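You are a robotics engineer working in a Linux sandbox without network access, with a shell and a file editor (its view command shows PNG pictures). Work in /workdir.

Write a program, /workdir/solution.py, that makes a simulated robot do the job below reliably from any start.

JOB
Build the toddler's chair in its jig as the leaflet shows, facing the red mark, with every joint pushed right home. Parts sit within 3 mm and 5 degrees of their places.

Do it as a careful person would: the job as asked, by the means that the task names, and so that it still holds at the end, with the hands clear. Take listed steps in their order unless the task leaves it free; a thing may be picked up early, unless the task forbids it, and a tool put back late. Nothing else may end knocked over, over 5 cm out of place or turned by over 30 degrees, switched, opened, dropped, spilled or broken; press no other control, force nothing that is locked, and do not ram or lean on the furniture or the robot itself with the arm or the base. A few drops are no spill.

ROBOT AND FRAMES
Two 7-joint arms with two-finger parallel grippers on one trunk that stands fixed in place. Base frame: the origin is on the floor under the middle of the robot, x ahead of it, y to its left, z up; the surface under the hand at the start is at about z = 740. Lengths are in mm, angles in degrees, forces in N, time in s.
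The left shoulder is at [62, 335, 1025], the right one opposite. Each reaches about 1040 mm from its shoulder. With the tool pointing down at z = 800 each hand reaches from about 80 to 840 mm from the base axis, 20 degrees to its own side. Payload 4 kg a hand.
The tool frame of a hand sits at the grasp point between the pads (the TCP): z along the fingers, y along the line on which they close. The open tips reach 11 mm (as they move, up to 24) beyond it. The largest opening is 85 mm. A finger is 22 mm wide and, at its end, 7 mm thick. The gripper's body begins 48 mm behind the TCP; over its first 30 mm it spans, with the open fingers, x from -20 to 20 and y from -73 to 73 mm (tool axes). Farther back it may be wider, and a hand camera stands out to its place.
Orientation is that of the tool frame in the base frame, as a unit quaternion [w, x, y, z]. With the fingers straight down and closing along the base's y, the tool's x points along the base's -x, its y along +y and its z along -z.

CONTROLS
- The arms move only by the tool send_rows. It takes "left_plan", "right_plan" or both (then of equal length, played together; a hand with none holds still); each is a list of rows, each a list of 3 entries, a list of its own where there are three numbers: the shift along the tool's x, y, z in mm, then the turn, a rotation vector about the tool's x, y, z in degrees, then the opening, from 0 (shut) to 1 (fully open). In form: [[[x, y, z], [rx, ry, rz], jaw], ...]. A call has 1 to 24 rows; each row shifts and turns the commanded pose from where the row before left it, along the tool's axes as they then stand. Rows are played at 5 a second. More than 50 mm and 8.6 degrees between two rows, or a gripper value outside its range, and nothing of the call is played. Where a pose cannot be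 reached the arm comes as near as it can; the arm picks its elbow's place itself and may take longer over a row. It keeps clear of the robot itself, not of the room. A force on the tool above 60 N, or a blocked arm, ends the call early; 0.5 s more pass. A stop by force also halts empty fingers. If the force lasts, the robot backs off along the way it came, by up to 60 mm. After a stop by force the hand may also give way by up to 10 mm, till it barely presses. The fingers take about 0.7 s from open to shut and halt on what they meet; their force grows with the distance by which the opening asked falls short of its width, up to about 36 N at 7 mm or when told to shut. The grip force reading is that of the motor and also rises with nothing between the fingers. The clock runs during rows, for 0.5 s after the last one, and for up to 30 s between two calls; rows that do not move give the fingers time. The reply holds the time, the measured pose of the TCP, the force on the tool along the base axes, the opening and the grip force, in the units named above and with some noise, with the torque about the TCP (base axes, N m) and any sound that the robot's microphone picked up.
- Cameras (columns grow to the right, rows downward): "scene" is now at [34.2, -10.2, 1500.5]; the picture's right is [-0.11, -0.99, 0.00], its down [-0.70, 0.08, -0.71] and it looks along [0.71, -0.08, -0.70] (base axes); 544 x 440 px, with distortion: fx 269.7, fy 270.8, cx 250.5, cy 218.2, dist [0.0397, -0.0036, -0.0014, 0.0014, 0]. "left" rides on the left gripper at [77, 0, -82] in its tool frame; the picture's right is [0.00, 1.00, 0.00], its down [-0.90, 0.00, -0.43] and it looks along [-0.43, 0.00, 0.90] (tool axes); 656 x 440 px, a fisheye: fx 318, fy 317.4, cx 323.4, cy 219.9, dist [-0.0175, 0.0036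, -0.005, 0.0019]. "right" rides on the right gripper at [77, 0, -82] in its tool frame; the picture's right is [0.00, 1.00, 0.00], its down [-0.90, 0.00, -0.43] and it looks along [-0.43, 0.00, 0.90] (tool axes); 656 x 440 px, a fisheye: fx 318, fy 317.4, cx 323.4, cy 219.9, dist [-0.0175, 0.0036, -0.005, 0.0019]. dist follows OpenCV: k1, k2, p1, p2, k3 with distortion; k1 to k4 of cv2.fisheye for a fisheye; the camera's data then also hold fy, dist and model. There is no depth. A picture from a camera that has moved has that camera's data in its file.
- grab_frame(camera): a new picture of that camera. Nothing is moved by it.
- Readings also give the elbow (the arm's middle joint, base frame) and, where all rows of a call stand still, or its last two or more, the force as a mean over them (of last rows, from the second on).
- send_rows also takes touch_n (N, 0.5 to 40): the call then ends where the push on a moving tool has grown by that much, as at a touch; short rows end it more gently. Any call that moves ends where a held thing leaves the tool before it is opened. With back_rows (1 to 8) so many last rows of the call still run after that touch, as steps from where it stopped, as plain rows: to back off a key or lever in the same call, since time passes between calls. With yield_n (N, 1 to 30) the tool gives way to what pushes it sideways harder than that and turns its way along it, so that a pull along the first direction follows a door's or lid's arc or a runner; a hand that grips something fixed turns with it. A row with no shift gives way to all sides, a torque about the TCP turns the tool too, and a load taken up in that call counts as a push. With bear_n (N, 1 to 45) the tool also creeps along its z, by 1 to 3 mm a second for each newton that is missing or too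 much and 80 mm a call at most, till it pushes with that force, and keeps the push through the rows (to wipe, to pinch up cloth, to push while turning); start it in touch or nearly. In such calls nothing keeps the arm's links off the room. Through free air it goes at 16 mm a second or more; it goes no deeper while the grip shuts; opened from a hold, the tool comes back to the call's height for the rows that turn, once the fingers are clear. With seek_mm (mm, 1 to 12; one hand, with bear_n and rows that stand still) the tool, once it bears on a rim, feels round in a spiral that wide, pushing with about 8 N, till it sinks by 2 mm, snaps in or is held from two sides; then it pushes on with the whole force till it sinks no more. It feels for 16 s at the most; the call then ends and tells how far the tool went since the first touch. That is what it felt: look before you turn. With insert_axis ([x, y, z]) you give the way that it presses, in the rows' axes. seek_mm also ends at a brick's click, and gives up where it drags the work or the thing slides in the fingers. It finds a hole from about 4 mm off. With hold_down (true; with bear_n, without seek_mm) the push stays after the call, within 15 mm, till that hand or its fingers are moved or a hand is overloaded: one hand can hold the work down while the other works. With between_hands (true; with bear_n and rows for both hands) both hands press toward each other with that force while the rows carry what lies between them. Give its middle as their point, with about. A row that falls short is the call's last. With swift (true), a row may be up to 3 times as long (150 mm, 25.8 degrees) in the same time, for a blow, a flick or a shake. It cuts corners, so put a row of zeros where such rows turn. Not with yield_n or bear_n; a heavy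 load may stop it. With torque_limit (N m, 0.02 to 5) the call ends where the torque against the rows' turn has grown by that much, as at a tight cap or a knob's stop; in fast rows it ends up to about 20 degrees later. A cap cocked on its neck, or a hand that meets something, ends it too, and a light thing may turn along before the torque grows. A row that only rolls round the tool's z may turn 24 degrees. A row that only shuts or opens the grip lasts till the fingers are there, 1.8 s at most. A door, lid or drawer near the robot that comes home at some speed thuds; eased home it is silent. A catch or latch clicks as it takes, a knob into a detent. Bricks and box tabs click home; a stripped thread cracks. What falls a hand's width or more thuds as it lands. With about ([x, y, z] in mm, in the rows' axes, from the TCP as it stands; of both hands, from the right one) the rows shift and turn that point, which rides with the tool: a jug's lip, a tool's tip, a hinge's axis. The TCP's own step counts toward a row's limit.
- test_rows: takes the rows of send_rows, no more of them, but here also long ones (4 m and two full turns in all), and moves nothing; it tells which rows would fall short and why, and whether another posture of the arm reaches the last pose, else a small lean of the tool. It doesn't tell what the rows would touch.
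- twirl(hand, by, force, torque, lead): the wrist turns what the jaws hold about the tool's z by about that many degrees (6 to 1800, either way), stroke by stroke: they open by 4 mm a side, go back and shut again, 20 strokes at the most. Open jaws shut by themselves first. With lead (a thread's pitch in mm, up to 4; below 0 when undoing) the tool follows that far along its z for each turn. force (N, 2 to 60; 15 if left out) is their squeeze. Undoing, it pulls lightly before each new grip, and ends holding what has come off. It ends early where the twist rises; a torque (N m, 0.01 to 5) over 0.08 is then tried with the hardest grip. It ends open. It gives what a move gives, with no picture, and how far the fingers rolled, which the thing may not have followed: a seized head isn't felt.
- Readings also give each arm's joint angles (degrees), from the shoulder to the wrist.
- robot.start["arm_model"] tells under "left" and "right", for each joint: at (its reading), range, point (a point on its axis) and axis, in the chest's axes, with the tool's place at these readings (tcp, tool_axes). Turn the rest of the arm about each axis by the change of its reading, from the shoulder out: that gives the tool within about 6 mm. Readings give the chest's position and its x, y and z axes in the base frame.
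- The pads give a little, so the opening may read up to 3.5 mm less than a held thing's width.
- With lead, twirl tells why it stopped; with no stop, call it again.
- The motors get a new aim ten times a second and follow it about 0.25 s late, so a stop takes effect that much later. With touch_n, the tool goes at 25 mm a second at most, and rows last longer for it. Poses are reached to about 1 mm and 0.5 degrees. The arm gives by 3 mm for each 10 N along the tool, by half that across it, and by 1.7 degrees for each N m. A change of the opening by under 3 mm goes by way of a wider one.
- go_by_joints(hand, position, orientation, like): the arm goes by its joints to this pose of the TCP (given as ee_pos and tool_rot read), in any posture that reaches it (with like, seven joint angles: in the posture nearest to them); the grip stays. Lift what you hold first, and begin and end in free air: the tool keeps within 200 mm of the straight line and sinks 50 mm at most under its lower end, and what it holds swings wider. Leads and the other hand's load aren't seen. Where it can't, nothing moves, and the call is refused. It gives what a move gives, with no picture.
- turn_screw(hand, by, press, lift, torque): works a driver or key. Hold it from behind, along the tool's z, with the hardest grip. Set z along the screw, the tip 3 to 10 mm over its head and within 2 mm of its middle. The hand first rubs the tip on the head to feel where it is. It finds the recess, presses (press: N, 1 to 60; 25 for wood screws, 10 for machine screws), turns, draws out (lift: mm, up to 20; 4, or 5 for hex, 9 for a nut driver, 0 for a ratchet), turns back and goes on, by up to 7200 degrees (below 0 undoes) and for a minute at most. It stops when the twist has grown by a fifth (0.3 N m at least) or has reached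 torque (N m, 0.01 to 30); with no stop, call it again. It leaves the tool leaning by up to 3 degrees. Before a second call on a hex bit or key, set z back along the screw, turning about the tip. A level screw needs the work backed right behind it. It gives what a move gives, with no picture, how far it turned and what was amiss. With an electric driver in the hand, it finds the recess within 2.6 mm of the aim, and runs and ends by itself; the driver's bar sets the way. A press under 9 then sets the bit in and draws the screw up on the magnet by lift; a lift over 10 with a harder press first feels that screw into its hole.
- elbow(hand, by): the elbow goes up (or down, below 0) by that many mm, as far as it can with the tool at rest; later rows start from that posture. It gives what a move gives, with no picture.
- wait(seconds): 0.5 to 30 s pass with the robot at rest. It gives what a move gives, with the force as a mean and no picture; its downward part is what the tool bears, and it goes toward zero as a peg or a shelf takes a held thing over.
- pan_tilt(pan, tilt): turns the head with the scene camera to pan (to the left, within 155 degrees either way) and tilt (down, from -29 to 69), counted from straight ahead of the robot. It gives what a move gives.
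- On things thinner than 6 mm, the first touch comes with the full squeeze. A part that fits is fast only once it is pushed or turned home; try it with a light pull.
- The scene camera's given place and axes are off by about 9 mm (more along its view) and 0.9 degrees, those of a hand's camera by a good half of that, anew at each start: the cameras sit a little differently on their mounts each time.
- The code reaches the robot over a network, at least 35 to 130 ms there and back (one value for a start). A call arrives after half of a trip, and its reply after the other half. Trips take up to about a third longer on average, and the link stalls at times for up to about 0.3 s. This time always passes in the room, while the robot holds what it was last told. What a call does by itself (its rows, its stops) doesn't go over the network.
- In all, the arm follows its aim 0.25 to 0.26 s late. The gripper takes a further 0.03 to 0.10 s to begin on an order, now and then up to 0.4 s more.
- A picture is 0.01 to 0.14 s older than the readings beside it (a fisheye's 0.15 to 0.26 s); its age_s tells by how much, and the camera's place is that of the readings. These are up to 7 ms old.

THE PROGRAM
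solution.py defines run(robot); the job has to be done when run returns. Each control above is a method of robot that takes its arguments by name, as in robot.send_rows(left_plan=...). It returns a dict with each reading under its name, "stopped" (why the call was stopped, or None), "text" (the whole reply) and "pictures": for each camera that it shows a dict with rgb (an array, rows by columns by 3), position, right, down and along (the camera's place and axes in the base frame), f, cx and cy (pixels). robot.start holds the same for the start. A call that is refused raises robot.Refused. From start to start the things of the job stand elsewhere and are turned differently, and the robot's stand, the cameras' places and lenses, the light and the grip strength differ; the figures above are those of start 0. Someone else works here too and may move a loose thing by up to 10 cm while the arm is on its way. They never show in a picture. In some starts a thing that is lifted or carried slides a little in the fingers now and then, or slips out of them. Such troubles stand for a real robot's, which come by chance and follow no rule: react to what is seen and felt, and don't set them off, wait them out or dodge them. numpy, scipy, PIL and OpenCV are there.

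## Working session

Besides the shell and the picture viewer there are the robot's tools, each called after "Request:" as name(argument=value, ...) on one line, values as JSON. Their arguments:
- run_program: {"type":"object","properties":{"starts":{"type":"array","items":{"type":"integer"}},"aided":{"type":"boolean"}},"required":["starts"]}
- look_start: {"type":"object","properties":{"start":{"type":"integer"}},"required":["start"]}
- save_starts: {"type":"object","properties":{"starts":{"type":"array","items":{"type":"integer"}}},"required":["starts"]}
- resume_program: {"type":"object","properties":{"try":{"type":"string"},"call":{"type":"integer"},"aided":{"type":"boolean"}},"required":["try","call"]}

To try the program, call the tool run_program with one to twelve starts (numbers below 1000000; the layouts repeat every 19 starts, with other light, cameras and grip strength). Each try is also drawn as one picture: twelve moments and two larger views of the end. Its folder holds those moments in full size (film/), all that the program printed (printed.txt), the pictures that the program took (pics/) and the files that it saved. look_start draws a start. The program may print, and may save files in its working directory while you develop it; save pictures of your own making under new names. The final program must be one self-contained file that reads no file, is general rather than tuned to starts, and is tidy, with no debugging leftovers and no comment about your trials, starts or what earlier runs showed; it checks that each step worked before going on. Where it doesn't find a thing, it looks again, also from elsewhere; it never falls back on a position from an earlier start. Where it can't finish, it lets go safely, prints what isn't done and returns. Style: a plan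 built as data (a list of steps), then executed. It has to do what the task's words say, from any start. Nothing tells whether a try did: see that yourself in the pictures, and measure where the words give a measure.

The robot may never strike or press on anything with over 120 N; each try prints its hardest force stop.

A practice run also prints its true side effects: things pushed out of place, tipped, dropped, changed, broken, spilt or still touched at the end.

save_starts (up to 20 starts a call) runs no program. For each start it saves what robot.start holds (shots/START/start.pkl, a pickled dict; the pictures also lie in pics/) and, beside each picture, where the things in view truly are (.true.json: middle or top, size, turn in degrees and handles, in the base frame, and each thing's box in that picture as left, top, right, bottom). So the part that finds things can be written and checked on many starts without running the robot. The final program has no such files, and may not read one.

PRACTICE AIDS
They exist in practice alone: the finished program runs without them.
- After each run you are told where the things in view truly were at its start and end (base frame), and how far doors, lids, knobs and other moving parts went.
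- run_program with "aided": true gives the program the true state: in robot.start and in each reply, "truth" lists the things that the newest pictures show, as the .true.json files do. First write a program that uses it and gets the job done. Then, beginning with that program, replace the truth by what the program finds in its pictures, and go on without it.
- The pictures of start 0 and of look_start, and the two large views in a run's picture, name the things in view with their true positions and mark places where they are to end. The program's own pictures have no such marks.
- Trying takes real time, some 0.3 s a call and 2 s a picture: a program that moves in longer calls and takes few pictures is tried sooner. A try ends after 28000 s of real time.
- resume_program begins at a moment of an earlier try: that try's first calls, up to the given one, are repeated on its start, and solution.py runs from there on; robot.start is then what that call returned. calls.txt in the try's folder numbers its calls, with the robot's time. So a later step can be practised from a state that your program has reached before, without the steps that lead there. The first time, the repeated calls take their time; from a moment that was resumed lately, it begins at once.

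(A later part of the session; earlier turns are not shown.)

```bash
cd /workdir && cat src/h_grasp.py
```

```text
# ---------------------------------------------------------------------------- choosing grasps

ACROSS = {"x": turn(z=90), "y": np.eye(4), "z": turn(x=90)}

# For each kind: the axes across which it is gripped and its width there; then, each with its cost,
# the spots along its x, those along its z, and how far the pads reach past the spot.
RAIL_HOLDS = [("y", 18, {0: 0, 25: 2, 50: 6}, {17: 0}, {12: 0, 4: 2, -4: 4}),
              ("z", 34, {0: 0, 58: 7}, {17: 0}, {5: 0, 0: 2})]
HOLDS = {
    "leg": [("xy", 38, {0: 0}, {102: 0, 120: 2, 65: 3, 28: 3}, {14: 0, -4: 4})],
    "plain rail": RAIL_HOLDS,
    "pinned rail": RAIL_HOLDS,
    "board": [("y", 56, {0: 0, 15: 3, 35: 8, 65: 16}, {8: 0}, {5: 0, 1: 1.5}),
              ("z", 16, {65: 4}, {8: 0}, {-4: 0})],
    "peg": [("xy", 12, {0: 0}, {39: 0, 15: 0, 47: 2, 7: 2}, {8: 0, 3: 1}),
            ("z", 54, {0: 8}, {27: 0}, {4: 0})],
    "post": [("xy", 28, {0: 0}, {152: 0, 110: 3, 75: 6}, {10: 0, -2: 4})],
    "slat": [("y", 8, {0: 0, 12: 1, 24: 2, 36: 4}, {19: 0}, {12: 0, 2: 2}),
             ("z", 24, {0: 0, 20: 2, 40: 4}, {19: 0}, {3: 0, 1: 2, -2: 6})],
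    "top rail": [("y", 24, {0: 0, 20: 1, 40: 4}, {26: 0}, {16: 0, 2: 2}),
                 ("z", 52, {0: 0, 20: 3}, {26: 0}, {8: 0, 0: 2})],
}
LEAST_GAP, TOUCHING = 1.0, -1.5
ASIDE, OFFER, SHOVE, DRAG = "aside", "offer", "shove", "drag"


@dataclass(eq=False)
class Step:
    """One part to be set in one place."""
    name: str
    kind: str
    place: np.ndarray   # in the plan: from the middle of the jig's plate
    depth: float        # how far the part sinks from meeting its joint till it is home
    early: float = 0.0  # how far short of home the fingers may let go where they have no room
    play: float = 0.0   # how far aside it may lie till a later part draws it into place

    def in_jig(self, jig):
        return replace(self, place=jig.pose @ shift(z=PLATE) @ self.place)

    def alike(self):
        """This step with the part turned in each way that makes no difference."""
        return [replace(self, place=self.place @ symmetry) for symmetry in symmetries(self.kind)]


@dataclass(eq=False)
class Approach:
    """The hand looks from lookout, swings to entry, goes straight to tool and leaves by exit."""
    lookout: Stance
    entry: Stance
    tool: np.ndarray
    exit: np.ndarray
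    opening: float
    cost: float


@dataclass(eq=False)
class Carry:
    """One hand takes one part to the place of a step."""
    hand: Hand
    body: Body
    grasp: Grasp
    skew: tuple
    pick: Approach
    step: Step
    put: Approach


@functools.cache
def grasps_of(kind):
    """All the grasps that HOLDS allows on a kind of part, at every pitch of the fingers."""
    grasps = []
    for axes, width, along_x, along_z, bites in HOLDS[kind]:
        probes = probes_of(hand_shape(width - 8))
        behind_pads = probes[probes[:, 2] < finger_reach(width) - 47]
        along_x = {sign * x: cost for x, cost in along_x.items() for sign in (1, -1)}
        pitches = np.arange(0, 360, 7.5)
        for axis, x, z, bite, pitch, flip in itertools.product(axes, along_x, along_z, bites, pitches, (0, 180)):
            skew = np.radians(abs((pitch + 45) % 90 - 45))
            tip = (bite - 11 * np.sin(skew)) / np.cos(skew)
            pose = shift(x, 0, z) @ ACROSS[axis] @ turn(y=pitch) @ turn(z=flip) @ shift(z=tip - finger_reach(width))
            if SHAPES[kind].distance(apply(pose, behind_pads)).min() > 0:
                grasps.append(Grasp(pose, width, along_x[x] + along_z[z] + bites[bite]))
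    return grasps


def shoves(body, middle, direction):
    """Grasps that set the finger tips just before the rack or a slat in it, to shove along a line through middle."""
    square = heading_of(body.pose[:3, 1] * np.sign(body.pose[0, 1]))
    stances = [(46, 0)] + [(0, heading) for heading in (20, -20, 40, -40, 55, -55, 90, -90)]
    slants = (35, 25, 45, 55, 15) if body.kind == "slat" else (55, 45, 35, 0)
    for (width, heading), slant, flip in itertools.product(stances, slants, (90, 270)):
        tool = turn(z=square + heading - 90) @ turn(x=slant) @ turn(z=flip) @ DOWN
        fingers = apply(tool, probes_of(finger_shape(width + 14, 1.5)))
        spot = middle - fingers[fingers[:, 2] < fingers[:, 2].min() + 0.1].mean(0) - 170 * direction
        for _ in range(12):
            spot += direction * (gap_to(fingers + spot, [body], 60) - 3)
        if gap_to(fingers[fingers[:, 2] < fingers[:, 2].min() + 25] + spot, [body], 5) < 4:
            yield Grasp(shift(*spot) @ tool, width)


def presses(hand, body, spot, slants, headings, yaws):
    """Tool poses whose shut finger tips touch a body's top over a spot; at heading 0 they lean toward the shoulder."""
    column = spot + np.outer(np.arange(-60, 120, 0.25), UP)
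    inward = turn(z=heading_of(shoulder_of(hand.side) - spot))
    for top, slant, heading, yaw in itertools.product(column[body.distance(column) < 0][-1:], slants, headings, yaws):
        tool = inward @ turn(z=heading) @ turn(y=slant) @ turn(z=yaw) @ DOWN
        tips = apply(tool, box(11, 7, (finger_reach(0),) * 2))
        lowest = tips[tips[:, 2] < tips[:, 2].min() + 2]
        yield shift(*top - [*lowest.mean(0)[:2], tips[:, 2].min()]) @ tool


def symmetries(kind):
    """The turns that leave a part as it was."""
    yaws = {"leg": (0,), "post": (0,), "peg": (0, 90, 180, 270)}.get(kind, (0, 180))
    turns = [turn(z=yaw) for yaw in yaws]
    if kind in ("plain rail", "board", "slat", "peg"):
        turns += [pose @ shift(z=SHAPES[kind].high[2]) @ turn(x=180) for pose in turns]
    return turns


def slant_of(tool):
    """The angle between the fingers and straight down."""
    return 180 - lean_of(tool)


def way_out(hand, tool, body, opening, bodies, least=LEAST_GAP):
    """The pose straight back from tool where the fingers are clear of body, and the least gap so far."""
    probes, between = probes_of(hand_shape(round(opening))), probes_of(finger_shape(0))
    upward = [unit(UP - tool[2, 1] * tool[:3, 1])] if abs(tool[2, 1]) < 0.7 else []
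    for direction in upward + [-tool[:3, 2]]:
        gap = 15.0
        for distance in range(0, 110, 6):
            pose = shift(*direction * distance) @ tool
            gap = hand.room.gap(apply(pose, probes), bodies, gap)
            if gap < LEAST_GAP or gap_to(apply(pose, probes), [body], 5) < least:
                break
            if gap_to(apply(pose, between), [body], 15) > 10:
                if hand.stance(pose):
                    return pose, gap
                break
    return None, 0.0


def stance_near(hand, tool, bodies):
    """A stance at the tool pose, drawn toward the shoulder or the wrist as far as reach and room demand."""
    inward, back = unit((shoulder_of(hand.side) - tool[:3, 3]) * [1, 1, 0]), tool[:3, 2] * [-1, -1, 0]
    for offset in (0 * inward, 20 * inward, 40 * inward, 50 * back, 70 * inward, 100 * back):
        stance = hand.stance(shift(*offset) @ tool)
        if stance and hand.room.gap(apply(stance.tool, probes_of(hand_shape(85))), bodies, 10) > 8:
            return stance
    return None


def approach(hand, lookout, entry, tool, leave, opening, gap, bodies):
    """The approach by these poses, if the arm can take them all in one posture."""
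    stances = [stance_near(hand, lookout, bodies), *map(hand.stance, (entry, tool, leave))]
    if not all(stances):
        return None
    joints = np.array([stance.joints for stance in stances])
    if np.ptp(joints, axis=0).max() > 60 or min(hand.arm_gap(q, bodies, hand.other.rest) for q in joints) < 10:
        return None
    strain = max(0.0, (abs(joints) - JOINT_LIMITS).max() + 10) + max(0.0, 28 - joints[1:, 3].min())
    return Approach(stances[0], stances[1], tool, leave, opening, 8 / (gap + 1) + strain / 8)


def pick_approach(hand, body, grasp, skew):
    """With a skew, a roll and a yaw, the fingers close aslant, and the part rights itself between them."""
    square = body.pose @ grasp.pose
    spot, axis = apply(square, [0, 0, 15]), unit(square[[1, 0, 2], 1] * [1, -1, 0])
    tool = shift(*spot) @ turn(z=skew[1]) @ turn(*skew[0] * axis) @ shift(*-spot) @ square
    pads = apply(tool, box(8, grasp.width / 2 - 3, (finger_reach(grasp.width + 20) - 4, 0))).reshape(2, 2, 2, 3)
    if skew[0] and not (body.distance(pads) < 0).any((0, 2)).all() or not hand.stance(tool):
        return None
    bodies = hand.room.besides(body)
    for spare, cost in ((14, 0), (7, 3)):
        opening = float(np.clip(grasp.width + spare + 0.5 * norm(skew), 0, 85))
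        entry, gap = way_out(hand, tool, body, opening, bodies)
        if entry is not None:
            rise = max(40.0, TABLE_Z + LEG_HEIGHT + 45 - entry[2, 3])
            lifted = shift(z=TENON + 12 if body.kind == "post" else 42) @ tool
            way = approach(hand, shift(z=rise) @ entry, entry, tool, lifted, opening, gap, bodies)
            missed = sum(max(offset_of(tool, miss)) < 20 for miss in hand.room.misses)
            return way and replace(way, cost=way.cost + cost + 8 * missed)
    return None


def put_approach(hand, step, grasp, bodies):
    """The approach that takes a part so held as near to home as the hand has room to go."""
    home, opening = step.place @ grasp.pose, grasp.width + 6
    entry = shift(z=step.depth + 6) @ home
    if not hand.stance(entry):
        return None
    probes = apply(home, probes_of(hand_shape(round(opening))))
    early, gap = None, 15.0
    for height in np.linspace(step.depth + 6, 0, 23):
        here = hand.room.gap(probes + height * UP, bodies, gap)
        if here < (3 if step.kind == "slat" else LEAST_GAP):
            break
        early, gap = height, here
    if early is None or early > step.early:
        return None
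    tool = shift(z=early) @ home
    leave, _ = way_out(hand, tool, part(step.kind, shift(z=early) @ step.place), opening, bodies, TOUCHING)
    if leave is None:
        return None
    if abs(tool[2, 1]) < 0.7 and entry[2, 3] > leave[2, 3]:
        leave = entry
    # A peg comes by way of the seat's middle, from where it cannot fall off the table.
    by = (hand.room.jig.middle - step.place[:3, 3]) * [1, 0.6, 0] * (step.kind == "peg" and step.name != ASIDE)
    way = approach(hand, shift(*by + 30 * UP) @ entry, entry, tool, leave, opening, gap, bodies)
    return way and replace(way, cost=way.cost + slant_of(tool) / 10 + early / 6)


def passes_by(kind, grasp, other, least=3.0):
    """Whether a hand can come straight to its grasp on a part that the other hand holds."""
    holder, body = Body("hand", hand_shape(round(other.width)), other.pose), part(kind, np.eye(4))
    probes = probes_of(hand_shape(round(grasp.width + 14)))
    way = (apply(grasp.pose @ shift(z=-back), probes) for back in range(0, 130, 12))
    return all(gap_to(points, [holder], 15) > 12 and gap_to(points, [body], 5) > least for points in way)


def meeting(giver, body, given, taken):
    """The approaches of both hands to a place in the air where one takes a part from the other, or None."""
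    room, (x, y, _) = giver.room, giver.room.jig.middle
    wrists = [apply(grasp.pose, [0, 0, -WRIST_TO_TCP]) - body.shape.middle for grasp in (given, taken)]
    left, ahead = giver.side * unit(wrists[0] - wrists[1]), giver.side * unit(np.cross(*wrists))
    between = shift(*body.shape.middle)
    between[:3, :3] = np.column_stack([ahead, left, np.cross(ahead, left)])
    bodies, aside = room.besides(body), 270 * np.sign(body.middle[1] - y)
    spots = itertools.product((x - 40, x + 60), (y + aside, y - aside, y), TABLE_Z + np.array([170, 260, 380]))
    for spot, pitch, roll, yaw in itertools.product(spots, (-15, -40, 10), (0, -25, 25), (0, -35, 35)):
        place = shift(*spot) @ turn(z=yaw) @ turn(x=roll) @ turn(y=pitch) @ inverse(between)
        ways = []
        for hand, grasp in ((giver, given), (giver.other, taken)):
            tool, back = place @ grasp.pose, place @ grasp.pose @ shift(z=-130)
            points = np.vstack([apply(tool, probes_of(hand_shape(85))), apply(place, body.shape.corners)])
            if hand.stance(tool) and room.gap(points, bodies) > 30:
                ways.append(approach(hand, back, back, tool, back, grasp.width + 14, 15, bodies))
        if len(ways) == 2 and all(ways):
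            if all(hand.arm_gap(own.entry.joints, bodies, hand.other.stance(other.tool).joints) > 10
                   for hand, own, other in ((giver, *ways), (giver.other, *ways[::-1]))):
                return ways
    return None


def free_places(room, body):
    """Places in the stand or on the table, easy to reach, where a part can be set down for a new grip."""
    others = room.besides(body)
    for holder, yaw in itertools.product(room.holders, (0, 90, 180, 270)):
        if holder.kind == body.kind and not clashes(holder, others):
            depth = TABLE_Z + STAND_HEIGHT - holder.pose[2, 3]
            yield Step(ASIDE, body.kind, holder.pose @ turn(z=yaw), depth, depth - 18)
    attitudes = [] if body.kind in ("post", "peg") else [np.eye(4)]
    count = int(lean_of(body.pose) > 45) if body in room.loose and lean_of(body.pose) < 135 else None
    sides = [turn(x=90), turn(x=-90)] + ([turn(y=90), turn(y=-90)] if body.kind in SQUARE else [turn(x=180)])
    attitudes += sorted(sides, key=lambda side: -side[2, :3] @ body.pose[2, :3])[:count]
    bare, corner, (x, y, _) = np.ones((1800, 1100), np.uint8), np.array([200, -900]), room.jig.middle
    behind_chair = box((x, x + 500), (y - 120, y + 120), 0)
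    for piece in [behind_chair, *pieces_of(others)]:
        cv2.fillConvexPoly(bare, cv2.convexHull(np.round(piece[:, :2] - corner).astype(np.int32)), 0)
    clearance = cv2.distanceTransform(bare, cv2.DIST_L2, 3)
    spots = np.array([(x + dx, y + dy) for dx in range(-130, 200, 10) for dy in range(-540, 481, 10)])
    for attitude, yaw, side in itertools.product(attitudes, (90, 0, 180, 270, 45, 135, 225, 315), (1, -1)):
        pose = resting(body.kind, turn(z=yaw) @ attitude, TABLE_Z).pose
        outlines = spots[:, None] + apply(pose, body.shape.edge_points[::3])[:, :2]
        gaps = sample(clearance, outlines - corner).min(1) * (outlines[..., 0].min(1) > x - 155)
        handy = [500, 280 * side * np.sign(body.middle[1] - y)]
        best = np.argmax(np.where(gaps > 12, 8 * np.minimum(gaps, 55) - norm(spots - handy, axis=1), -np.inf))
        if gaps[best] > 12:
            yield Step(ASIDE, body.kind, shift(*spots[best]) @ pose, 4, 4)


def skews_of(body, daring):
    """The rolls and yaws by which the fingers may close askew on a part; only a narrow one is sure to right itself."""
    if abs(body.pose[2, 2]) < 0.99:
        return list(itertools.product(range(-30, 31, 10) if daring else (0,), (0, -25, 25)))
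    most = {"post": 0, "peg": 0, "slat": 0, "leg": 10, "board": 15 if daring else 5}.get(body.kind, 35)
    return [(roll, 0) for roll in range(-most, most + 1, 5)]


def lifts_freely(room, body):
    """Whether a part can be lifted without taking another one along."""
    points = apply(body.pose, probes_of(body.shape))
    others = [other for other in room.besides(body) if other.kind in HOLDS]
    gaps = [gap_to(points + z * UP, others, 0) for z in range(0, 48, 6)]
    return min(gaps) > gaps[0] - 3


def slides_freely(body, offset, others):
    points = apply(body.pose, probes_of(body.shape)) + 2 * UP
    gaps = [gap_to(points + share * offset, others, 5) for share in np.linspace(0, 1, 12)]
    return min(gaps) > min(gaps[0], 4) - 1.5


def is_borne(room, body):
    """Whether a part that was slid there lies safely on the table or on the middle of the seat."""
    nearest, _, height = apply(body.pose, body.shape.corners).min(0) - room.jig.pose[:3, 3]
    if abs(height - PLATE - SEAT) < 3:
        return norm((body.middle - room.jig.middle)[:2]) < 30
    return height < 45 and nearest > -150


def openness(room, body, others):
    """How easy it is for a hand to get at a part that lies there."""
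    beyond, aside, _ = body.middle - room.jig.middle
    far_off = max(0.0, body.middle[0] - 650) + max(0.0, abs(aside) - 420)
    behind_chair = max(0.0, 220 - abs(aside)) if beyond > 0 else 0.0
    return gap_to(apply(body.pose, probes_of(body.shape)), others, 60) - (far_off + behind_chair) / 3


def drag_offsets(room, body, gain):
    """The ways to places that are more open by gain, the best first; a slat in the rack only goes back into it."""
    if room.rack and body in room.group_of(room.rack):
        sticks_out = apply(inverse(room.rack.pose), body.middle)[0]
        return [(20 * np.sign(sticks_out) - sticks_out) * room.rack.pose[:3, 0]] if abs(sticks_out) > 35 else []
    others, options = room.besides(body), []
    for way, heading in itertools.product((50, 100, 160), range(0, 360, 10)):
        offset = apply(turn(z=heading), [way, 0, 0])
        there = body.at(shift(*offset) @ body.pose)
        if is_borne(room, there):
            options.append((way / 20 - openness(room, there, others), offset))
    least = openness(room, body, others) + gain
    return [offset for cost, offset in by_cost(options) if -cost > least and slides_freely(body, offset, others)]


def tip_rests(room, whole, spots):
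    """The hands and approaches that set the shut finger tips on a body's top at one of the spots, the easiest first."""
    rests = []
    for spot, hand in itertools.product(spots, room.hands):
        for tool in presses(hand, whole, spot, range(10, 80, 15), range(-90, 91, 30), range(0, 360, 90)):
            if pick := pick_approach(hand, whole, Grasp(shift(z=4) @ tool, -85), (0, 0)):
                rests.append((pick.cost + (norm(spot - spots[0]) + slant_of(tool)) / 15, hand, pick))
    return by_cost(rests)


def first(options):
    """The first of the options that is not None."""
    return next(filter(None, options), None)


@contextlib.contextmanager
def imagined(bodies, move):
    """Takes the bodies to be moved, for the time being."""
    poses = [body.pose for body in bodies]
    for body in bodies:
        body.pose = move @ body.pose
    try:
        yield
    finally:
        for body, pose in zip(bodies, poses):
            body.pose = pose


class Planner:
    """Chooses the hand, the part and the grasp for a step."""

    def __init__(self, room, daring=False):
        self.room, self.daring, self.picks = room, daring, {}
        self.put = functools.cache(lambda hand, step, grasp, body: put_approach(hand, step, grasp, room.besides(body)))

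    def pick(self, hand, body, grasp, skew):
        key = hand, body.pose.tobytes(), grasp, skew
        if key not in self.picks:
            self.picks[key] = pick_approach(hand, body, grasp, skew)
        return self.picks[key]

    def grips(self, parts):
        """The ways in which a hand might take one of the parts, each with its cost."""
        for body in (body for body in parts if lifts_freely(self.room, body)):
            for grasp, hand in itertools.product(grasps_of(body.kind), self.room.hands):
                slant = slant_of(body.pose @ grasp.pose)
                cost = grasp.cost + slant / 20 + max(0.0, -hand.side * body.middle[1]) / 100
                for roll, yaw in skews_of(body, self.daring) if slant < 80 else []:
                    yield cost + abs(roll) / 3 + abs(yaw) / 2, hand, body, grasp, (roll, yaw)

    def direct(self, step, parts):
        """The cheapest way for one hand to carry one of the parts to the step's place, or None."""
        slant_at = functools.cache(lambda same, grasp: slant_of(same.place @ grasp.pose))
        options = [(cost + slant_at(same, grasp) / 10, hand, body, grasp, skew, same)
                   for cost, hand, body, grasp, skew in self.grips(parts)
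                   for same in step.alike if slant_at(same, grasp) < 95]
        best, least = None, np.inf
        for cost, hand, body, grasp, skew, same in by_cost(options):
            if cost + 2 > least:
                break
            pick = self.pick(hand, body, grasp, skew)
            put = pick and self.put(hand, same, grasp, body)
            if put:
                total = cost + pick.cost + put.cost + abs(pick.lookout.joints - put.lookout.joints).max() / 120
                if total < least:
                    best, least = Carry(hand, body, grasp, skew, pick, same, put), total
        return best

    def take_over(self, step, giver, body, given):
        """How a hand offers a part so held, and the carry by which the other takes it to the step's place; or None."""
        options = [(grasp.cost + slant_of(same.place @ grasp.pose) / 10, grasp, same)
                   for grasp in grasps_of(step.kind) for same in step.alike if slant_of(same.place @ grasp.pose) < 50]
        for cost, grasp, same in by_cost(options):
            splayed = abs(grasp.pose[:3, 2] @ given.pose[:3, 2] + 0.2) < 0.75
            if splayed and passes_by(step.kind, grasp, given) and passes_by(step.kind, given, grasp, TOUCHING):
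                put = self.put(giver.other, same, grasp, body)
                if put and (ways := meeting(giver, body, given, grasp)):
                    offer, pick = replace(ways[0], cost=cost + put.cost), ways[1]
                    return offer, Carry(giver.other, body, grasp, (0, 0), pick, same, put)
        return None

    def by_hand_over(self, step, parts):
        """The cheapest pick after which the other hand can take the part on to the step's place, or None."""
        take_over, options = functools.cache(functools.partial(self.take_over, step)), []
        for cost, hand, body, grasp, skew in by_cost(self.grips(parts)):
            if len(options) == 8 or take_over.cache_info().currsize == 150:
                break
            pick = self.pick(hand, body, grasp, skew)
            if pick and take_over(hand, body, grasp):
                offer = take_over(hand, body, grasp)[0]
                carry = Carry(hand, body, grasp, skew, pick, replace(step, name=OFFER), offer)
                options.append((cost + pick.cost + offer.cost, carry))
        return by_cost(options)[0][1] if options else None

    def slide(self, name, hand, body, pick, offset):
        """A carry in which the fingers go on from pick by offset and so move a body over the table, or None."""
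        others, move = self.room.besides(*self.room.group_of(body)), shift(*offset)
        probes = apply(pick.tool, probes_of(hand_shape(round(pick.opening))))
        way = (share * offset + z * UP for share in np.linspace(1, 0, 12) for z in (0, 25))
        if hand.stance(move @ pick.tool) and all(gap_to(probes + by, others, 5) > 2 for by in way):
            poses = (move @ pose for pose in (pick.lookout.tool, pick.entry.tool, pick.tool, pick.entry.tool))
            put = approach(hand, *poses, pick.opening, 10, others)
            if put and abs(put.entry.joints - pick.entry.joints).max() < 70:
                return Carry(hand, body, None, (0, 0), pick, Step(name, body.kind, move @ body.pose, 0), put)
        return None

    def shove_rack(self, offset):
        """A carry that shoves the rack over the table by offset, or None."""
        room, group = self.room, self.room.group_of(self.room.rack)
        whole, middle = joined(group), np.r_[room.rack.middle[:2], group[-1].middle[2] if group[1:] else TABLE_Z + 3]
        if slides_freely(whole, offset, room.besides(*group)):
            for grasp, hand in itertools.product(shoves(group[-1], middle, unit(offset)), room.hands):
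                pick = pick_approach(hand, whole, grasp, (0, 0))
                if carry := pick and self.slide(SHOVE, hand, room.rack, pick, offset):
                    return carry
        return None

    def drag_rack(self, offset):
        """A carry that drags the rack over the table by offset, or None."""
        room, group = self.room, self.room.group_of(self.room.rack)
        whole, spots = joined(group), room.rack.middle + np.outer([44, 22, 0], unit(offset))
        rests = tip_rests(room, whole, spots) if slides_freely(whole, offset, room.besides(*group)) else []
        return first(self.slide(DRAG, hand, room.rack, pick, offset) for _, hand, pick in rests)

    def draw_near(self, step):
        """The shortest move of the rack that brings all its slats within reach for the step, or else one; or None.

        A slat that is gripped aslant wedges in its slot, so the fingers have to reach it squarely.
        """
        rack = self.room.rack
        group = self.room.group_of(rack) if rack and step.kind == "slat" else []
        if len(group) < 2:
            return None
        inward = -rack.pose[:3, 1] * np.sign(rack.pose[0, 1])
        narrow, wide = (0, 8, -8, 16, -16), (0, 12, -12, 24, -24, 40, -40, 60, -60)
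        for move, enough, spare, veers in ((self.shove_rack, all, 25, narrow), (self.shove_rack, all, 5, narrow),
                                           (self.shove_rack, any, 8, wide), (self.drag_rack, any, 8, wide)):
            for distance, veer in itertools.product(range(40, 240, 20), veers):
                offset = distance * apply(turn(z=veer), inward)
                carry = move(offset)
                with imagined(group, shift(*offset - spare * inward)):
                    if carry and enough(self.direct(step, [slat]) for slat in group[1:]):
                        return carry
        return None

    def by_sliding(self, step, parts):
        """A drag right to the step's place of a part that lies beside it at the same height, or None."""
        for body in parts if step.play else []:
            offset = part(step.kind, step.place).middle - body.middle
            if abs(offset[2]) < 3 and norm(offset) > step.play / 2:
                spots = body.middle + np.outer([0, 30, -30], body.pose[:3, 0])
                return first(self.slide(DRAG, hand, body, pick, offset * [1, 1, 0])
                             for _, hand, pick in tip_rests(self.room, joined([body]), spots))
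        return None

    def by_stop(self, step, parts):
        """A carry to a place from where there is one to the step's place, or None."""
        for body in parts:
            for stop in free_places(self.room, body):
                carry = self.direct(stop, [body])
                with imagined([body], stop.place @ inverse(body.pose)):
                    if carry and self.direct(step, [body]):
                        return carry
        return None

    def set_aside(self, parts):
        """A carry of one of the parts to a free place that was not used in this way before, or None."""
        for body in parts:
            for stop in free_places(self.room, body):
                if all(max(offset_of(stop.place, used)) > 30 for used in self.room.stops):
                    if carry := self.direct(stop, [body]):
                        self.room.stops.append(stop.place)
                        return carry
        return None

    def neighbours(self, parts):
        """The loose parts that lie on or close by one of these."""
        return [other for body, other in itertools.product(parts, self.room.loose)
                if other is not body and gap_to(apply(body.pose, probes_of(body.shape)), [other]) < 20]

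    def drags(self, body, gain):
        """Carries that drag a lying part to a better place, with the finger tips on its top."""
        offsets, length = drag_offsets(self.room, body, gain), body.pose[:3, 2 * (body.kind in SQUARE)]
        spots = body.middle + np.outer([0, 0.4, -0.4, 0.8, -0.8], body.shape.radius * length)
        rests = tip_rests(self.room, joined([body]), spots) if offsets and abs(length[2]) < 0.7 else []
        for offset in offsets:
            if carry := first(self.slide(DRAG, hand, body, pick, offset) for _, hand, pick in rests):
                yield carry

    def by_drag(self, parts, gain):
        """A drag of one of the parts, if possible to where a hand can grip it; or None."""
        drags = [carry for body in parts for carry in itertools.islice(self.drags(body, gain), 12)]
        for planner, carry in itertools.product((self, Planner(self.room, daring=True)), drags):
            with imagined([carry.body], carry.step.place @ inverse(carry.body.pose)):
                if any(planner.pick(*grip) for _, *grip in planner.grips([carry.body])):
                    return carry
        return first(drags)

    def carry(self, step, parts):
        """The next carry on the way of one of the parts to the step's place, or None; the surer means come first."""
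        daring = Planner(self.room, daring=True)
        return (self.direct(step, parts) or self.draw_near(step) or self.by_sliding(step, parts)
                or self.by_hand_over(step, parts) or self.by_stop(step, parts) or self.by_drag(parts, 10)
                or daring.direct(step, parts) or daring.by_hand_over(step, parts)
                or daring.set_aside(parts + self.neighbours(parts)) or self.by_drag(parts, -40))
```

```bash
cd /workdir && cat src/j_build.py
```

```text
# ---------------------------------------------------------------------------- building

TOUCH_N, DRAG_N, PUSH_N = 6.0, 7.0, 10.0
BOARD_PLAY = 13.0  # how far a peg or a post can draw a board into place by its hole
# Where a part is tried on its joint, in three rounds with a new look before each.
TAPS = [[(0, 0), (1.2, 0), (-1.2, 0), (0, 1.2), (0, -1.2)],
        [(0, 0), (1.3, 1.3), (-1.3, -1.3), (1.3, -1.3), (-1.3, 1.3)],
        [(0, 0), (2.6, 0), (-2.6, 0), (0, 2.6), (0, -2.6)]]


def reach_for(room, carry):
    """Brings the hand over the body and makes sure of its place."""
    hand, body, thought = carry.hand, carry.body, carry.body.pose
    note('==', carry.step.name, body.middle, cdesc(carry), state=state_of(room))
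    hand.other.park()
    hand.travel(carry.pick.lookout)
    hand.grip(85)
    if body is room.rack:
        follow(room, body, [hand.look()])
    else:
        review(hand, body)
    if room.lost or max(offset_of(body.pose, thought)) > 3:
        raise Trouble("the parts do not lie as they were last seen")
    carry.pick.tool = body.pose @ inverse(thought) @ carry.pick.tool
    hand.other.park()


def close_in(hand, way):
    """Takes the open fingers to the approach's pose; False if they meet something on the way."""
    hand.grip(way.opening)
    hand.travel(way.entry)
    return not hand.line(way.tool, 5, touch_n=TOUCH_N) or offset_of(hand.tool, way.tool)[0] < 3


def shove(room, carry):
    """Slides the rack over the table with the finger tips."""
    hand, offset = carry.hand, (carry.put.tool - carry.pick.tool)[:3, 3]
    reach_for(room, carry)
    if close_in(hand, carry.pick):
        hand.line(shift(*offset + 3 * unit(offset)) @ carry.pick.tool, 5, touch_n=12)
        note('slid', offset, off(hand.tool, shift(*offset) @ carry.pick.tool), hand.reading('ft_force'))
    hand.line(shift(*30 * UP - 3 * unit(offset)) @ hand.aim, 10)
    hand.travel(carry.put.lookout)
    follow(room, carry.body, [hand.look()], offset)


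def drag(room, carry):
    """Presses the finger tips on a lying part and draws it along, for as long as they stay on it."""
    hand, offset = carry.hand, (carry.put.tool - carry.pick.tool)[:3, 3]
    reach_for(room, carry)
    close_in(hand, carry.pick)
    floor, stages = carry.pick.tool[2, 3] - 11, int(norm(offset) / 30) + 1
    hand.sink(floor - 2, DRAG_N)
    for _ in range(stages):
        if hand.tool[2, 3] > floor and norm(hand.reading("ft_force")) < 3 * DRAG_N:
            hand.line(shift(*offset / stages) @ hand.aim, 5, bear_n=DRAG_N, insert_axis=(-hand.aim[2, :3]).tolist())
    gone = (hand.aim - carry.pick.tool)[:3, 3] * [1, 1, 0]
    room.misses.append(carry.pick.tool)
    if carry.body is not room.rack:
        carry.body.pose = shift(*gone) @ carry.body.pose
        room.lose(carry.body)
    hand.line(shift(z=30) @ hand.aim, 10)
    if carry.body is room.rack:
        follow(room, room.rack, look_down(hand, *(room.rack.middle + gone)[:2], -15), gone)


SLIDES = {SHOVE: shove, DRAG: drag}


def draw_back(carry, reason):
    """Gives up a grip that went wrong; the part has to be looked for anew."""
    hand, way = carry.hand, carry.pick
    note('BAD GRIP', reason, hand.opening, off(hand.tool, way.tool))
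    hand.load = None
    hand.room.misses.append(way.tool)
    hand.room.lose(carry.body)
    hand.grip(way.opening)
    hand.line(way.entry.tool, 10)
    raise Trouble(reason)


def take_hold(carry):
    """Closes the fingers on the part; False if they meet something on the way or miss it."""
    hand = carry.hand
    if not close_in(hand, carry.pick):
        return False
    with contextlib.suppress(Trouble):
        hand.grip(0)
    if not -4 < hand.opening - carry.grasp.width < 4 + norm(carry.skew) / 2:
        return False
    hand.load = carry.body.at(inverse(carry.grasp.pose))
    if not any(carry.skew):
        # The fingers centre and square the part between them; along the pads it stays where it was.
        miss = inverse(hand.tool) @ carry.pick.tool
        hand.load.pose = shift(*miss[:3, 3] * [1, 0, 1]) @ turn(y=turn_of(miss)[1]) @ hand.load.pose
    return True


def pick_up(carry):
    """Grips the part and lifts it."""
    hand, body, way = carry.hand, carry.body, carry.pick
    if not take_hold(carry):
        draw_back(carry, f"the fingers did not get hold of the {body.kind}")
    hand.room.remove(body)
    if hand.line(shift(z=way.exit[2, 3] - way.tool[2, 3]) @ hand.aim, 5, touch_n=25):
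        hand.line(way.tool, 5, touch_n=25)
        draw_back(carry, f"the {body.kind} does not come free")
    if hand.opening < carry.grasp.width - 5:
        hand.line(way.tool, 5, touch_n=TOUCH_N)
        draw_back(carry, f"the {body.kind} hangs by its very end")


def measure_load(hand, views):
    """The held part as the views show it; it may have slid or swung about the line on which the fingers close."""
    tool, bodies, thought = hand.tool, hand.room.bodies, hand.held
    pads = tool @ shift(z=12) @ turn(y=np.degrees(np.arctan2(tool[2, 0], tool[2, 2])))
    play = 0.1 if len(views) == 1 and thought.kind == "post" else 1.0
    options = [fit(thought, views, [0.15, 0.3, 3, 0.2, play, 0.2], bodies, about=pads)]
    for across, down, swing in ((0, 24, 3 * play), (3, 16, 30), (25, 6, 6)):
        slid = settle(thought, views, [across, 0, down, 0, swing, 0], bodies, pads, 1200)
        options.append(fit(slid, views, np.clip([across, 0, down, 0, swing, 0], 0.2, 3), bodies, about=pads))
    shares = [agreement(option, views, bodies)[0] for option in options]
    merits = shares - np.array([0, 0.04, 0.1, 0.12])
    # A single view cannot tell small shifts along its rays, so those count for little.
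    plain = options[int(np.argmax(merits[:2]))]
    for i, option in enumerate(options[2:], 2):
        pixels = [[view.project(apply(body.pose, body.shape.corners)) for view in views] for body in (plain, option)]
        if np.median(norm(np.subtract(*pixels), axis=2), axis=1).max() < 4:
            merits[i] -= 0.2
    seen = options[int(np.argmax(merits))]
    if len(views) > 1 or max(shares) < 0.45:
        freed = [refit(body, views, bodies, 1.6) for body in (thought, seen)]
        askew = max(freed, key=lambda body: evidence(body, views, bodies))
        shares.append(agreement(askew, views, bodies)[0])
        if shares[-1] > max(shares[:-1]) + 0.08:
            seen = askew
    seen = lengthwise(seen, views, bodies, thought.shape.high[0] - 5)
    if seen.kind in MOUTHS:
        seen = identify(seen, views, bodies, 1.3)
    note('held', hand.opening, off(seen.pose, thought.pose), np.round(shares, 2).tolist(), truth_off(seen), held=(seen.kind, thought.pose, seen.pose))
    return seen


def board_offset(hand, step, views):
    """How far the hole in the board lies off the mortise under it, for a peg or a post."""
    boards = [body for body in hand.room.built.values() if body.kind == "board"]
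    if step.kind not in ("peg", "post") or step.name == ASIDE or not boards:
        return np.zeros(3)
    mortise = step.place[:3, 3]
    board = min(boards, key=lambda body: norm(body.middle - mortise))
    if len(views) > 1:
        others = [hand.held, *hand.room.besides(board)]
        seen = fit(settle(board, views, [4, 4, 0, 0, 0, 1.5], others), views, [2, 2, 0, 0, 0, 1], others)
        seen = lengthwise(seen, views, others, 100)
        if evidence(seen, views, others) > evidence(board, views, others) + 10:
            board.pose = seen.pose
    holes = apply(board.pose, [[-HALF_PITCH, 0, 0], [HALF_PITCH, 0, 0]])
    offset = min((holes - mortise) * [1, 1, 0], key=norm)
    if norm(offset) > BOARD_PLAY + 1:
        hand.room.lose(board)
        raise Trouble("the board under it has shifted")
    return offset


def look_at_load(hand, closely):
    """Finds how the part sits in the fingers, with the other hand's camera too if need be; returns the views."""
    views = [hand.look()]
    seen = measure_load(hand, views)
    moved = max(np.divide(offset_of(seen.pose, hand.held.pose), [5, 2.5])) > 1
    stood_up = seen.kind in SQUARE and slant_of(hand.tool) > 55
    if closely or moved or stood_up or agreement(seen, views, hand.room.bodies)[0] < 0.45:
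        views += look_across(hand.other, seen.middle - 25 * UP)
        hand.other.park()
        seen = measure_load(hand, views)
    hand.held = seen
    return views


def hand_over(giver, step):
    """Lets the other hand take the held part in a way that suits the step; returns that hand's carry."""
    taker = giver.other
    for _ in range(3):
        taker.park()
        plan = Planner(giver.room).take_over(step, giver, giver.held, giver.grasp)
        if not plan:
            break
        offer, carry = plan
        note('offer', offer.tool[:3, 3], cdesc(carry))
        giver.travel(giver.stance(offer.tool))
        taker.travel(carry.pick.entry)
        giver.held = measure_load(giver, [giver.look(), taker.look()])
        planned, carry.pick.tool = carry.pick.tool, giver.held.pose @ carry.grasp.pose
        if max(offset_of(carry.pick.tool, planned)) < 6:
            leaver, way = (giver, offer) if take_hold(carry) else (taker, carry.pick)
            note('taken', leaver is giver, taker.opening, off(taker.tool, carry.pick.tool), taker.reading('ft_force'))
            leaver.load = None
            with contextlib.suppress(Trouble):
                leaver.grip(way.opening)
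            with contextlib.suppress(Trouble):
                leaver.line(way.exit, 15)
            leaver.line(way.exit)
            leaver.park()
            if taker.load:
                return carry
    raise Stuck(f"the {step.kind} cannot be handed over")


def lower(hand, step, early, aside, force):
    """Lets the held part down into its joint; returns how far from home it stays, or None if it stands on the rim.

    It passes the rim with little force, so that an end that catches there does not swing it in the fingers.
    """
    home = (step.place @ inverse(hand.load.pose))[2, 3]
    past_rim = max(early, 5.0, step.depth - 5 - BOARD_HEIGHT * (step.kind in ("peg", "post", "slat")))
    if norm(aside) > 1.5:
        note('aside', aside)
        if not hand.sink(home + step.depth - 10, force) or hand.line(shift(*-aside) @ hand.aim, 2, touch_n=TOUCH_N):
            return None
    hand.sink(home + past_rim, force)
    if hand.tool[2, 3] > home + past_rim + 2:
        return None
    touched = not hand.sink(home + (early if early > 1 else -12), PUSH_N)
    short = hand.tool[2, 3] - home
    if not -6 < short < max(early + 4, past_rim - 2):
        return None
    return short if touched else max(short, 3.0)


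def set_in(hand, step, way):
    """Lowers the held part into its place; returns the approach and how far from home the part still is.

    A part that stands on the rim is lifted and tried again. One that binds in its joint is left
    there to be pushed, since drawing it out would lift its neighbours.
    """
    early = way.tool[2, 3] - way.entry.tool[2, 3] + step.depth + 6
    for failures, taps in enumerate(TAPS):
        hand.travel(way.lookout)
        views = look_at_load(hand, failures > 0)
        grasp = hand.grasp
        home = step.place @ grasp.pose
        if max(offset_of(shift(z=early) @ home, way.tool)) > 4:
            way = put_approach(hand, step, grasp, hand.room.bodies)
            if way is None:
                raise Misheld(f"the {step.kind} has slid too far in the fingers")
            early = way.tool[2, 3] - home[2, 3]
        aside = board_offset(hand, step, views)
        for tap in taps:
            entry = shift(*aside + (step.depth + 6) * UP) @ step.place @ shift(*tap) @ grasp.pose
            hand.travel(hand.stance(entry) or way.entry)
            try:
                short = lower(hand, step, early, aside, TOUCH_N if step.kind in SQUARE else 1.5 * 2 ** failures)
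                note('in', short is not None, off(hand.tool, home), round(early, 1), tap)
                if short is not None:
                    return way, short
                hand.line(shift(z=entry[2, 3] - hand.aim[2, 3]) @ hand.aim, 5)
            except Slipped:
                note('SLIPPED at the place')
                return way, step.depth
    raise Stuck(f"the {step.kind} does not go into its place")


def let_go(hand, step, way):
    """Opens the fingers and draws them off the part, which is then taken to lie at the step's place."""
    body, hand.load = part(step.kind, step.place), None
    hand.room.lay(body)
    hand.grip(way.opening)
    if hand.room.readings.get('heard'): note('HEARD', hand.room.readings['heard'])
    leave = way.exit[:3, 3] - way.tool[:3, 3]
    leave[2] = max(way.exit[2, 3] - hand.aim[2, 3], min(leave[2], 30))
    hand.line(shift(*leave) @ hand.aim, 10)
    return body


def push_for(hand, body, spot, rise):
    """The stance over a spot from which the shut fingers can press on a body, and their pose there; or None."""
    room, probes, options = hand.room, probes_of(hand_shape(0)), []
    for tool in presses(hand, body, spot, range(0, 60, 10), (0, -25, 25), range(0, 360, 30)):
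        stance = hand.stance(shift(z=rise + 14) @ tool)
        gaps = (room.gap(apply(tool, probes) + z * UP, room.bodies, 8) for z in np.arange(6, rise + 20, 12))
        if stance and hand.stance(shift(z=-14) @ tool) and all(gap > 4 for gap in gaps):
            options.append((slant_of(tool) + abs(stance.joints - hand.joints).max() / 4, stance, tool))
    return by_cost(options)[0][1:] if options else None


def push_home(hand, body, seen):
    """Presses on a part's top, toward its higher end; returns how far from home it stays, or None."""
    slope = seen.pose[2, 0] * (body.kind not in SQUARE)
    for toward in (55, 18, 0) if abs(slope) > 0.03 else (0,):
        spot = body.middle + toward * np.sign(slope) * seen.pose[:3, 0] * [1, 1, 0]
        rise = max(seen.middle[2] - body.middle[2], 0.0) + toward * abs(slope)
        push = push_for(hand, body, spot, rise)
        if push:
            stance, tool = push
            hand.grip(0)
            hand.travel(stance)
            hand.line(shift(z=-14) @ tool, 4, touch_n=PUSH_N)
            short = hand.tool[2, 3] - tool[2, 3]
            note('pushed', round(slant_of(tool)), off(hand.tool, tool)[:3])
            hand.line(stance.tool, 10)
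            return short
    note('NO PUSH')
    return None


def inspect(hand, body, lookout, rise):
    """Where a part that was set in really is, or None; it may stand up to rise short of home."""
    others, tilt = hand.room.besides(body), 4 + min(rise, 24) / 4
    hand.travel(lookout)
    hand.grip(85)
    views, seen, shares = [], None, [0.0]
    for look in (lambda: [hand.look()], lambda: look_across(hand, body.middle),
                 lambda: look_down(hand, *body.middle[:2], -20, body.middle[2] - 100)):
        views += look()
        raised = settle(body.at(shift(z=rise / 2) @ body.pose), views, [3, 3, 4 + rise / 2, tilt, tilt, 2],
                        others, tries=700)
        options = [fit(body, views, [1, 1, 0.2, 0.1, 0.1, 0.5], others), fit(raised, views, [2] * 6, others)]
        shares = [agreement(option, views, others)[0] for option in options]
        seen = options[int(shares[1] > shares[0] + 0.05 and max(offset_of(options[1].pose, body.pose)) > 4.5)]
        seen = identify(seen, views, others, 0.9) if body.kind in SQUARE else lengthwise(seen, views, others, 100)
        note('placed', off(seen.pose, body.pose), np.round(shares, 2).tolist(), truth_off(body), placed=(seen.kind, body.pose, seen.pose))
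        if max(shares) > 0.45 and sits_at(seen, body):
            break
    return seen if max(shares) > 0.4 else None


def sits_at(seen, body, play=0.0):
    """Whether a part is seen where the body is; with play, both its ends may lie that far aside."""
    ends = np.subtract(*(apply(one.pose, box(HALF_PITCH, 0, 0)) for one in (seen, body)))
    return (norm(seen.middle - body.middle) < 2.8 and offset_of(seen.pose, body.pose)[1] < 4
            or norm(ends, axis=1).max() < play and abs(ends[:, 2]).max() < 2.8)


def make_sure(hand, step, body, way, short):
    """Pushes home a part that was let go short of it; returns where it then is, or None if it is gone."""
    if step.kind == "peg" and step.name != ASIDE:
        # A seated peg looks much like its empty hole, so it is felt for.
        short = push_home(hand, body, body.at(shift(z=short) @ body.pose))
        if short is not None and short < 2.5:
            return body if short > -2.2 else None
    seen = inspect(hand, body, way.lookout, max(short or 0.0, 0.0))
    for _ in range(3 * (step.name != ASIDE)):
        if seen is None or sits_at(seen, body) and (short or 0.0) < 2:
            break
        before, short = seen, push_home(hand, body, seen)
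        off_place = seen.middle - body.middle
        # Touch tells a height better than the cameras do.
        if short is not None and abs(short) < 2 and abs(off_place[2]) < 8:
            seen = seen.at(shift(z=-off_place[2]) @ seen.pose)
        if not sits_at(seen, body) or (short or 0.0) > 3:
            seen = inspect(hand, body, way.lookout, max(seen.middle[2] - body.middle[2], short or 0.0))
            if seen and max(offset_of(seen.pose, before.pose)) < 1.5:
                break
    if seen and step.name != ASIDE and sits_at(seen, body) and (short or 0.0) > 4:
        return body.at(shift(z=short) @ body.pose)
    return seen


def way_aside(hand, fall=0.0):
    """A free place for the held part and the approach to it, or None; the part may be let go that much higher."""
    for stop in free_places(hand.room, hand.held):
        stop = replace(stop, depth=fall, early=fall) if fall > stop.depth == stop.early else stop
        if way := put_approach(hand, stop, hand.grasp, hand.room.bodies):
            return stop, way
    return None


def over_jig(room, body):
    return (abs(apply(inverse(room.jig.pose) @ body.pose, body.shape.skin)[:, :2]).max(1) < 125).any()


def carry_out(room, step):
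    """Fetches a part for the step, sets it in, pushes it home and checks it."""
    parts = [body for body in room.loose if body.kind == step.kind]
    if not parts:
        room.lost.append(part(step.kind, step.place))
        raise Trouble(f"no {step.kind} is at hand")
    in_the_way = [body for body in parts if over_jig(room, body)]
    carry = Planner(room).carry(step, in_the_way or parts)
    if not carry:
        room.lose((in_the_way or parts)[0])
        raise Stuck(f"no hand can bring a {step.kind} to its place")
    if carry.step.name in SLIDES:
        SLIDES[carry.step.name](room, carry)
        return
    reach_for(room, carry)
    pick_up(carry)
    if carry.step.name == OFFER:
        carry = hand_over(carry.hand, step)
    try:
        way, short = set_in(carry.hand, carry.step, carry.put)
    except Misheld:
        if way_aside(carry.hand):
            raise
        carry = hand_over(carry.hand, step)
        way, short = set_in(carry.hand, carry.step, carry.put)
    body = let_go(carry.hand, carry.step, way)
    seen = make_sure(carry.hand, carry.step, body, way, short)
    if seen is None:
        room.lose(body)
        raise Trouble(f"the {step.kind} is not where it was put")
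    if not sits_at(seen, body, carry.step.play):
        body.pose = seen.pose
        raise Trouble(f"the {step.kind} does not sit right")
    if carry.step.name == step.name:
        room.loose.remove(body)
        room.built[step.name], room.bumps = body, 0
        if step.kind == "board":
            body.pose = shift(z=body.middle[2] - seen.middle[2]) @ seen.pose


def ease_down(hand):
    """Lowers the held part onto whatever is under it and lets go."""
    start = hand.aim
    hand.line(shift(z=TABLE_Z - hand.held.middle[2]) @ start, 5, touch_n=TOUCH_N)
    body, hand.load = hand.held, None
    hand.room.lose(body)
    hand.grip(min(85.0, hand.opening + 20))
    hand.line(start)


def empty_hands(room):
    """Sets aside whatever a hand still holds."""
    for hand in room.hands:
        if hand.load:
            hand.other.park()
            if found := way_aside(hand) or way_aside(hand, 55):
                stop, way = found
                let_go(hand, stop, set_in(hand, stop, way)[0])
            else:
                ease_down(hand)


def put_rack_back(room):
    offset = room.rack_home[:3, 3] - room.rack.pose[:3, 3] if room.rack else np.zeros(3)
    if norm(offset) > 25:
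        planner = Planner(room)
        moves = itertools.product((planner.shove_rack, planner.drag_rack), (1, 0.85, 0.7))
        carry = first(move(share * offset) for move, share in moves)
        if not carry:
            raise Stuck("no hand can put the rack back")
        SLIDES[carry.step.name](room, carry)
        if offset_of(room.rack.pose, room.rack_home)[0] > 25:
            raise Trouble("the rack is not back in its place")


def take_stock(room):
    """Counts as built the parts that were looked for and found to sit in their places."""
    for step, body in itertools.product(parts_of_plan(room), list(room.loose)):
        if step.name not in room.built and body.kind == step.kind and body in room.loose:
            if any(sits_at(body, body.at(same.place), step.play) for same in step.alike):
                room.loose.remove(body)
                room.built[step.name] = body


def check_chair(room):
    """Looks the chair over; a part that is no longer in its place counts as lost."""
    views = look_round(room, SEAT)
    note('final', [(b.kind[:2], *np.round(agreement(b, views, room.besides(b)), 2).tolist()) for b in room.built.values()])
    for body in list(room.built.values()):
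        if not still_there(body, views, room.besides(body), 0.2):
            room.lose(body)
    if room.lost:
        raise Stuck(f"a {room.lost[0].kind} is no longer in its place")
```

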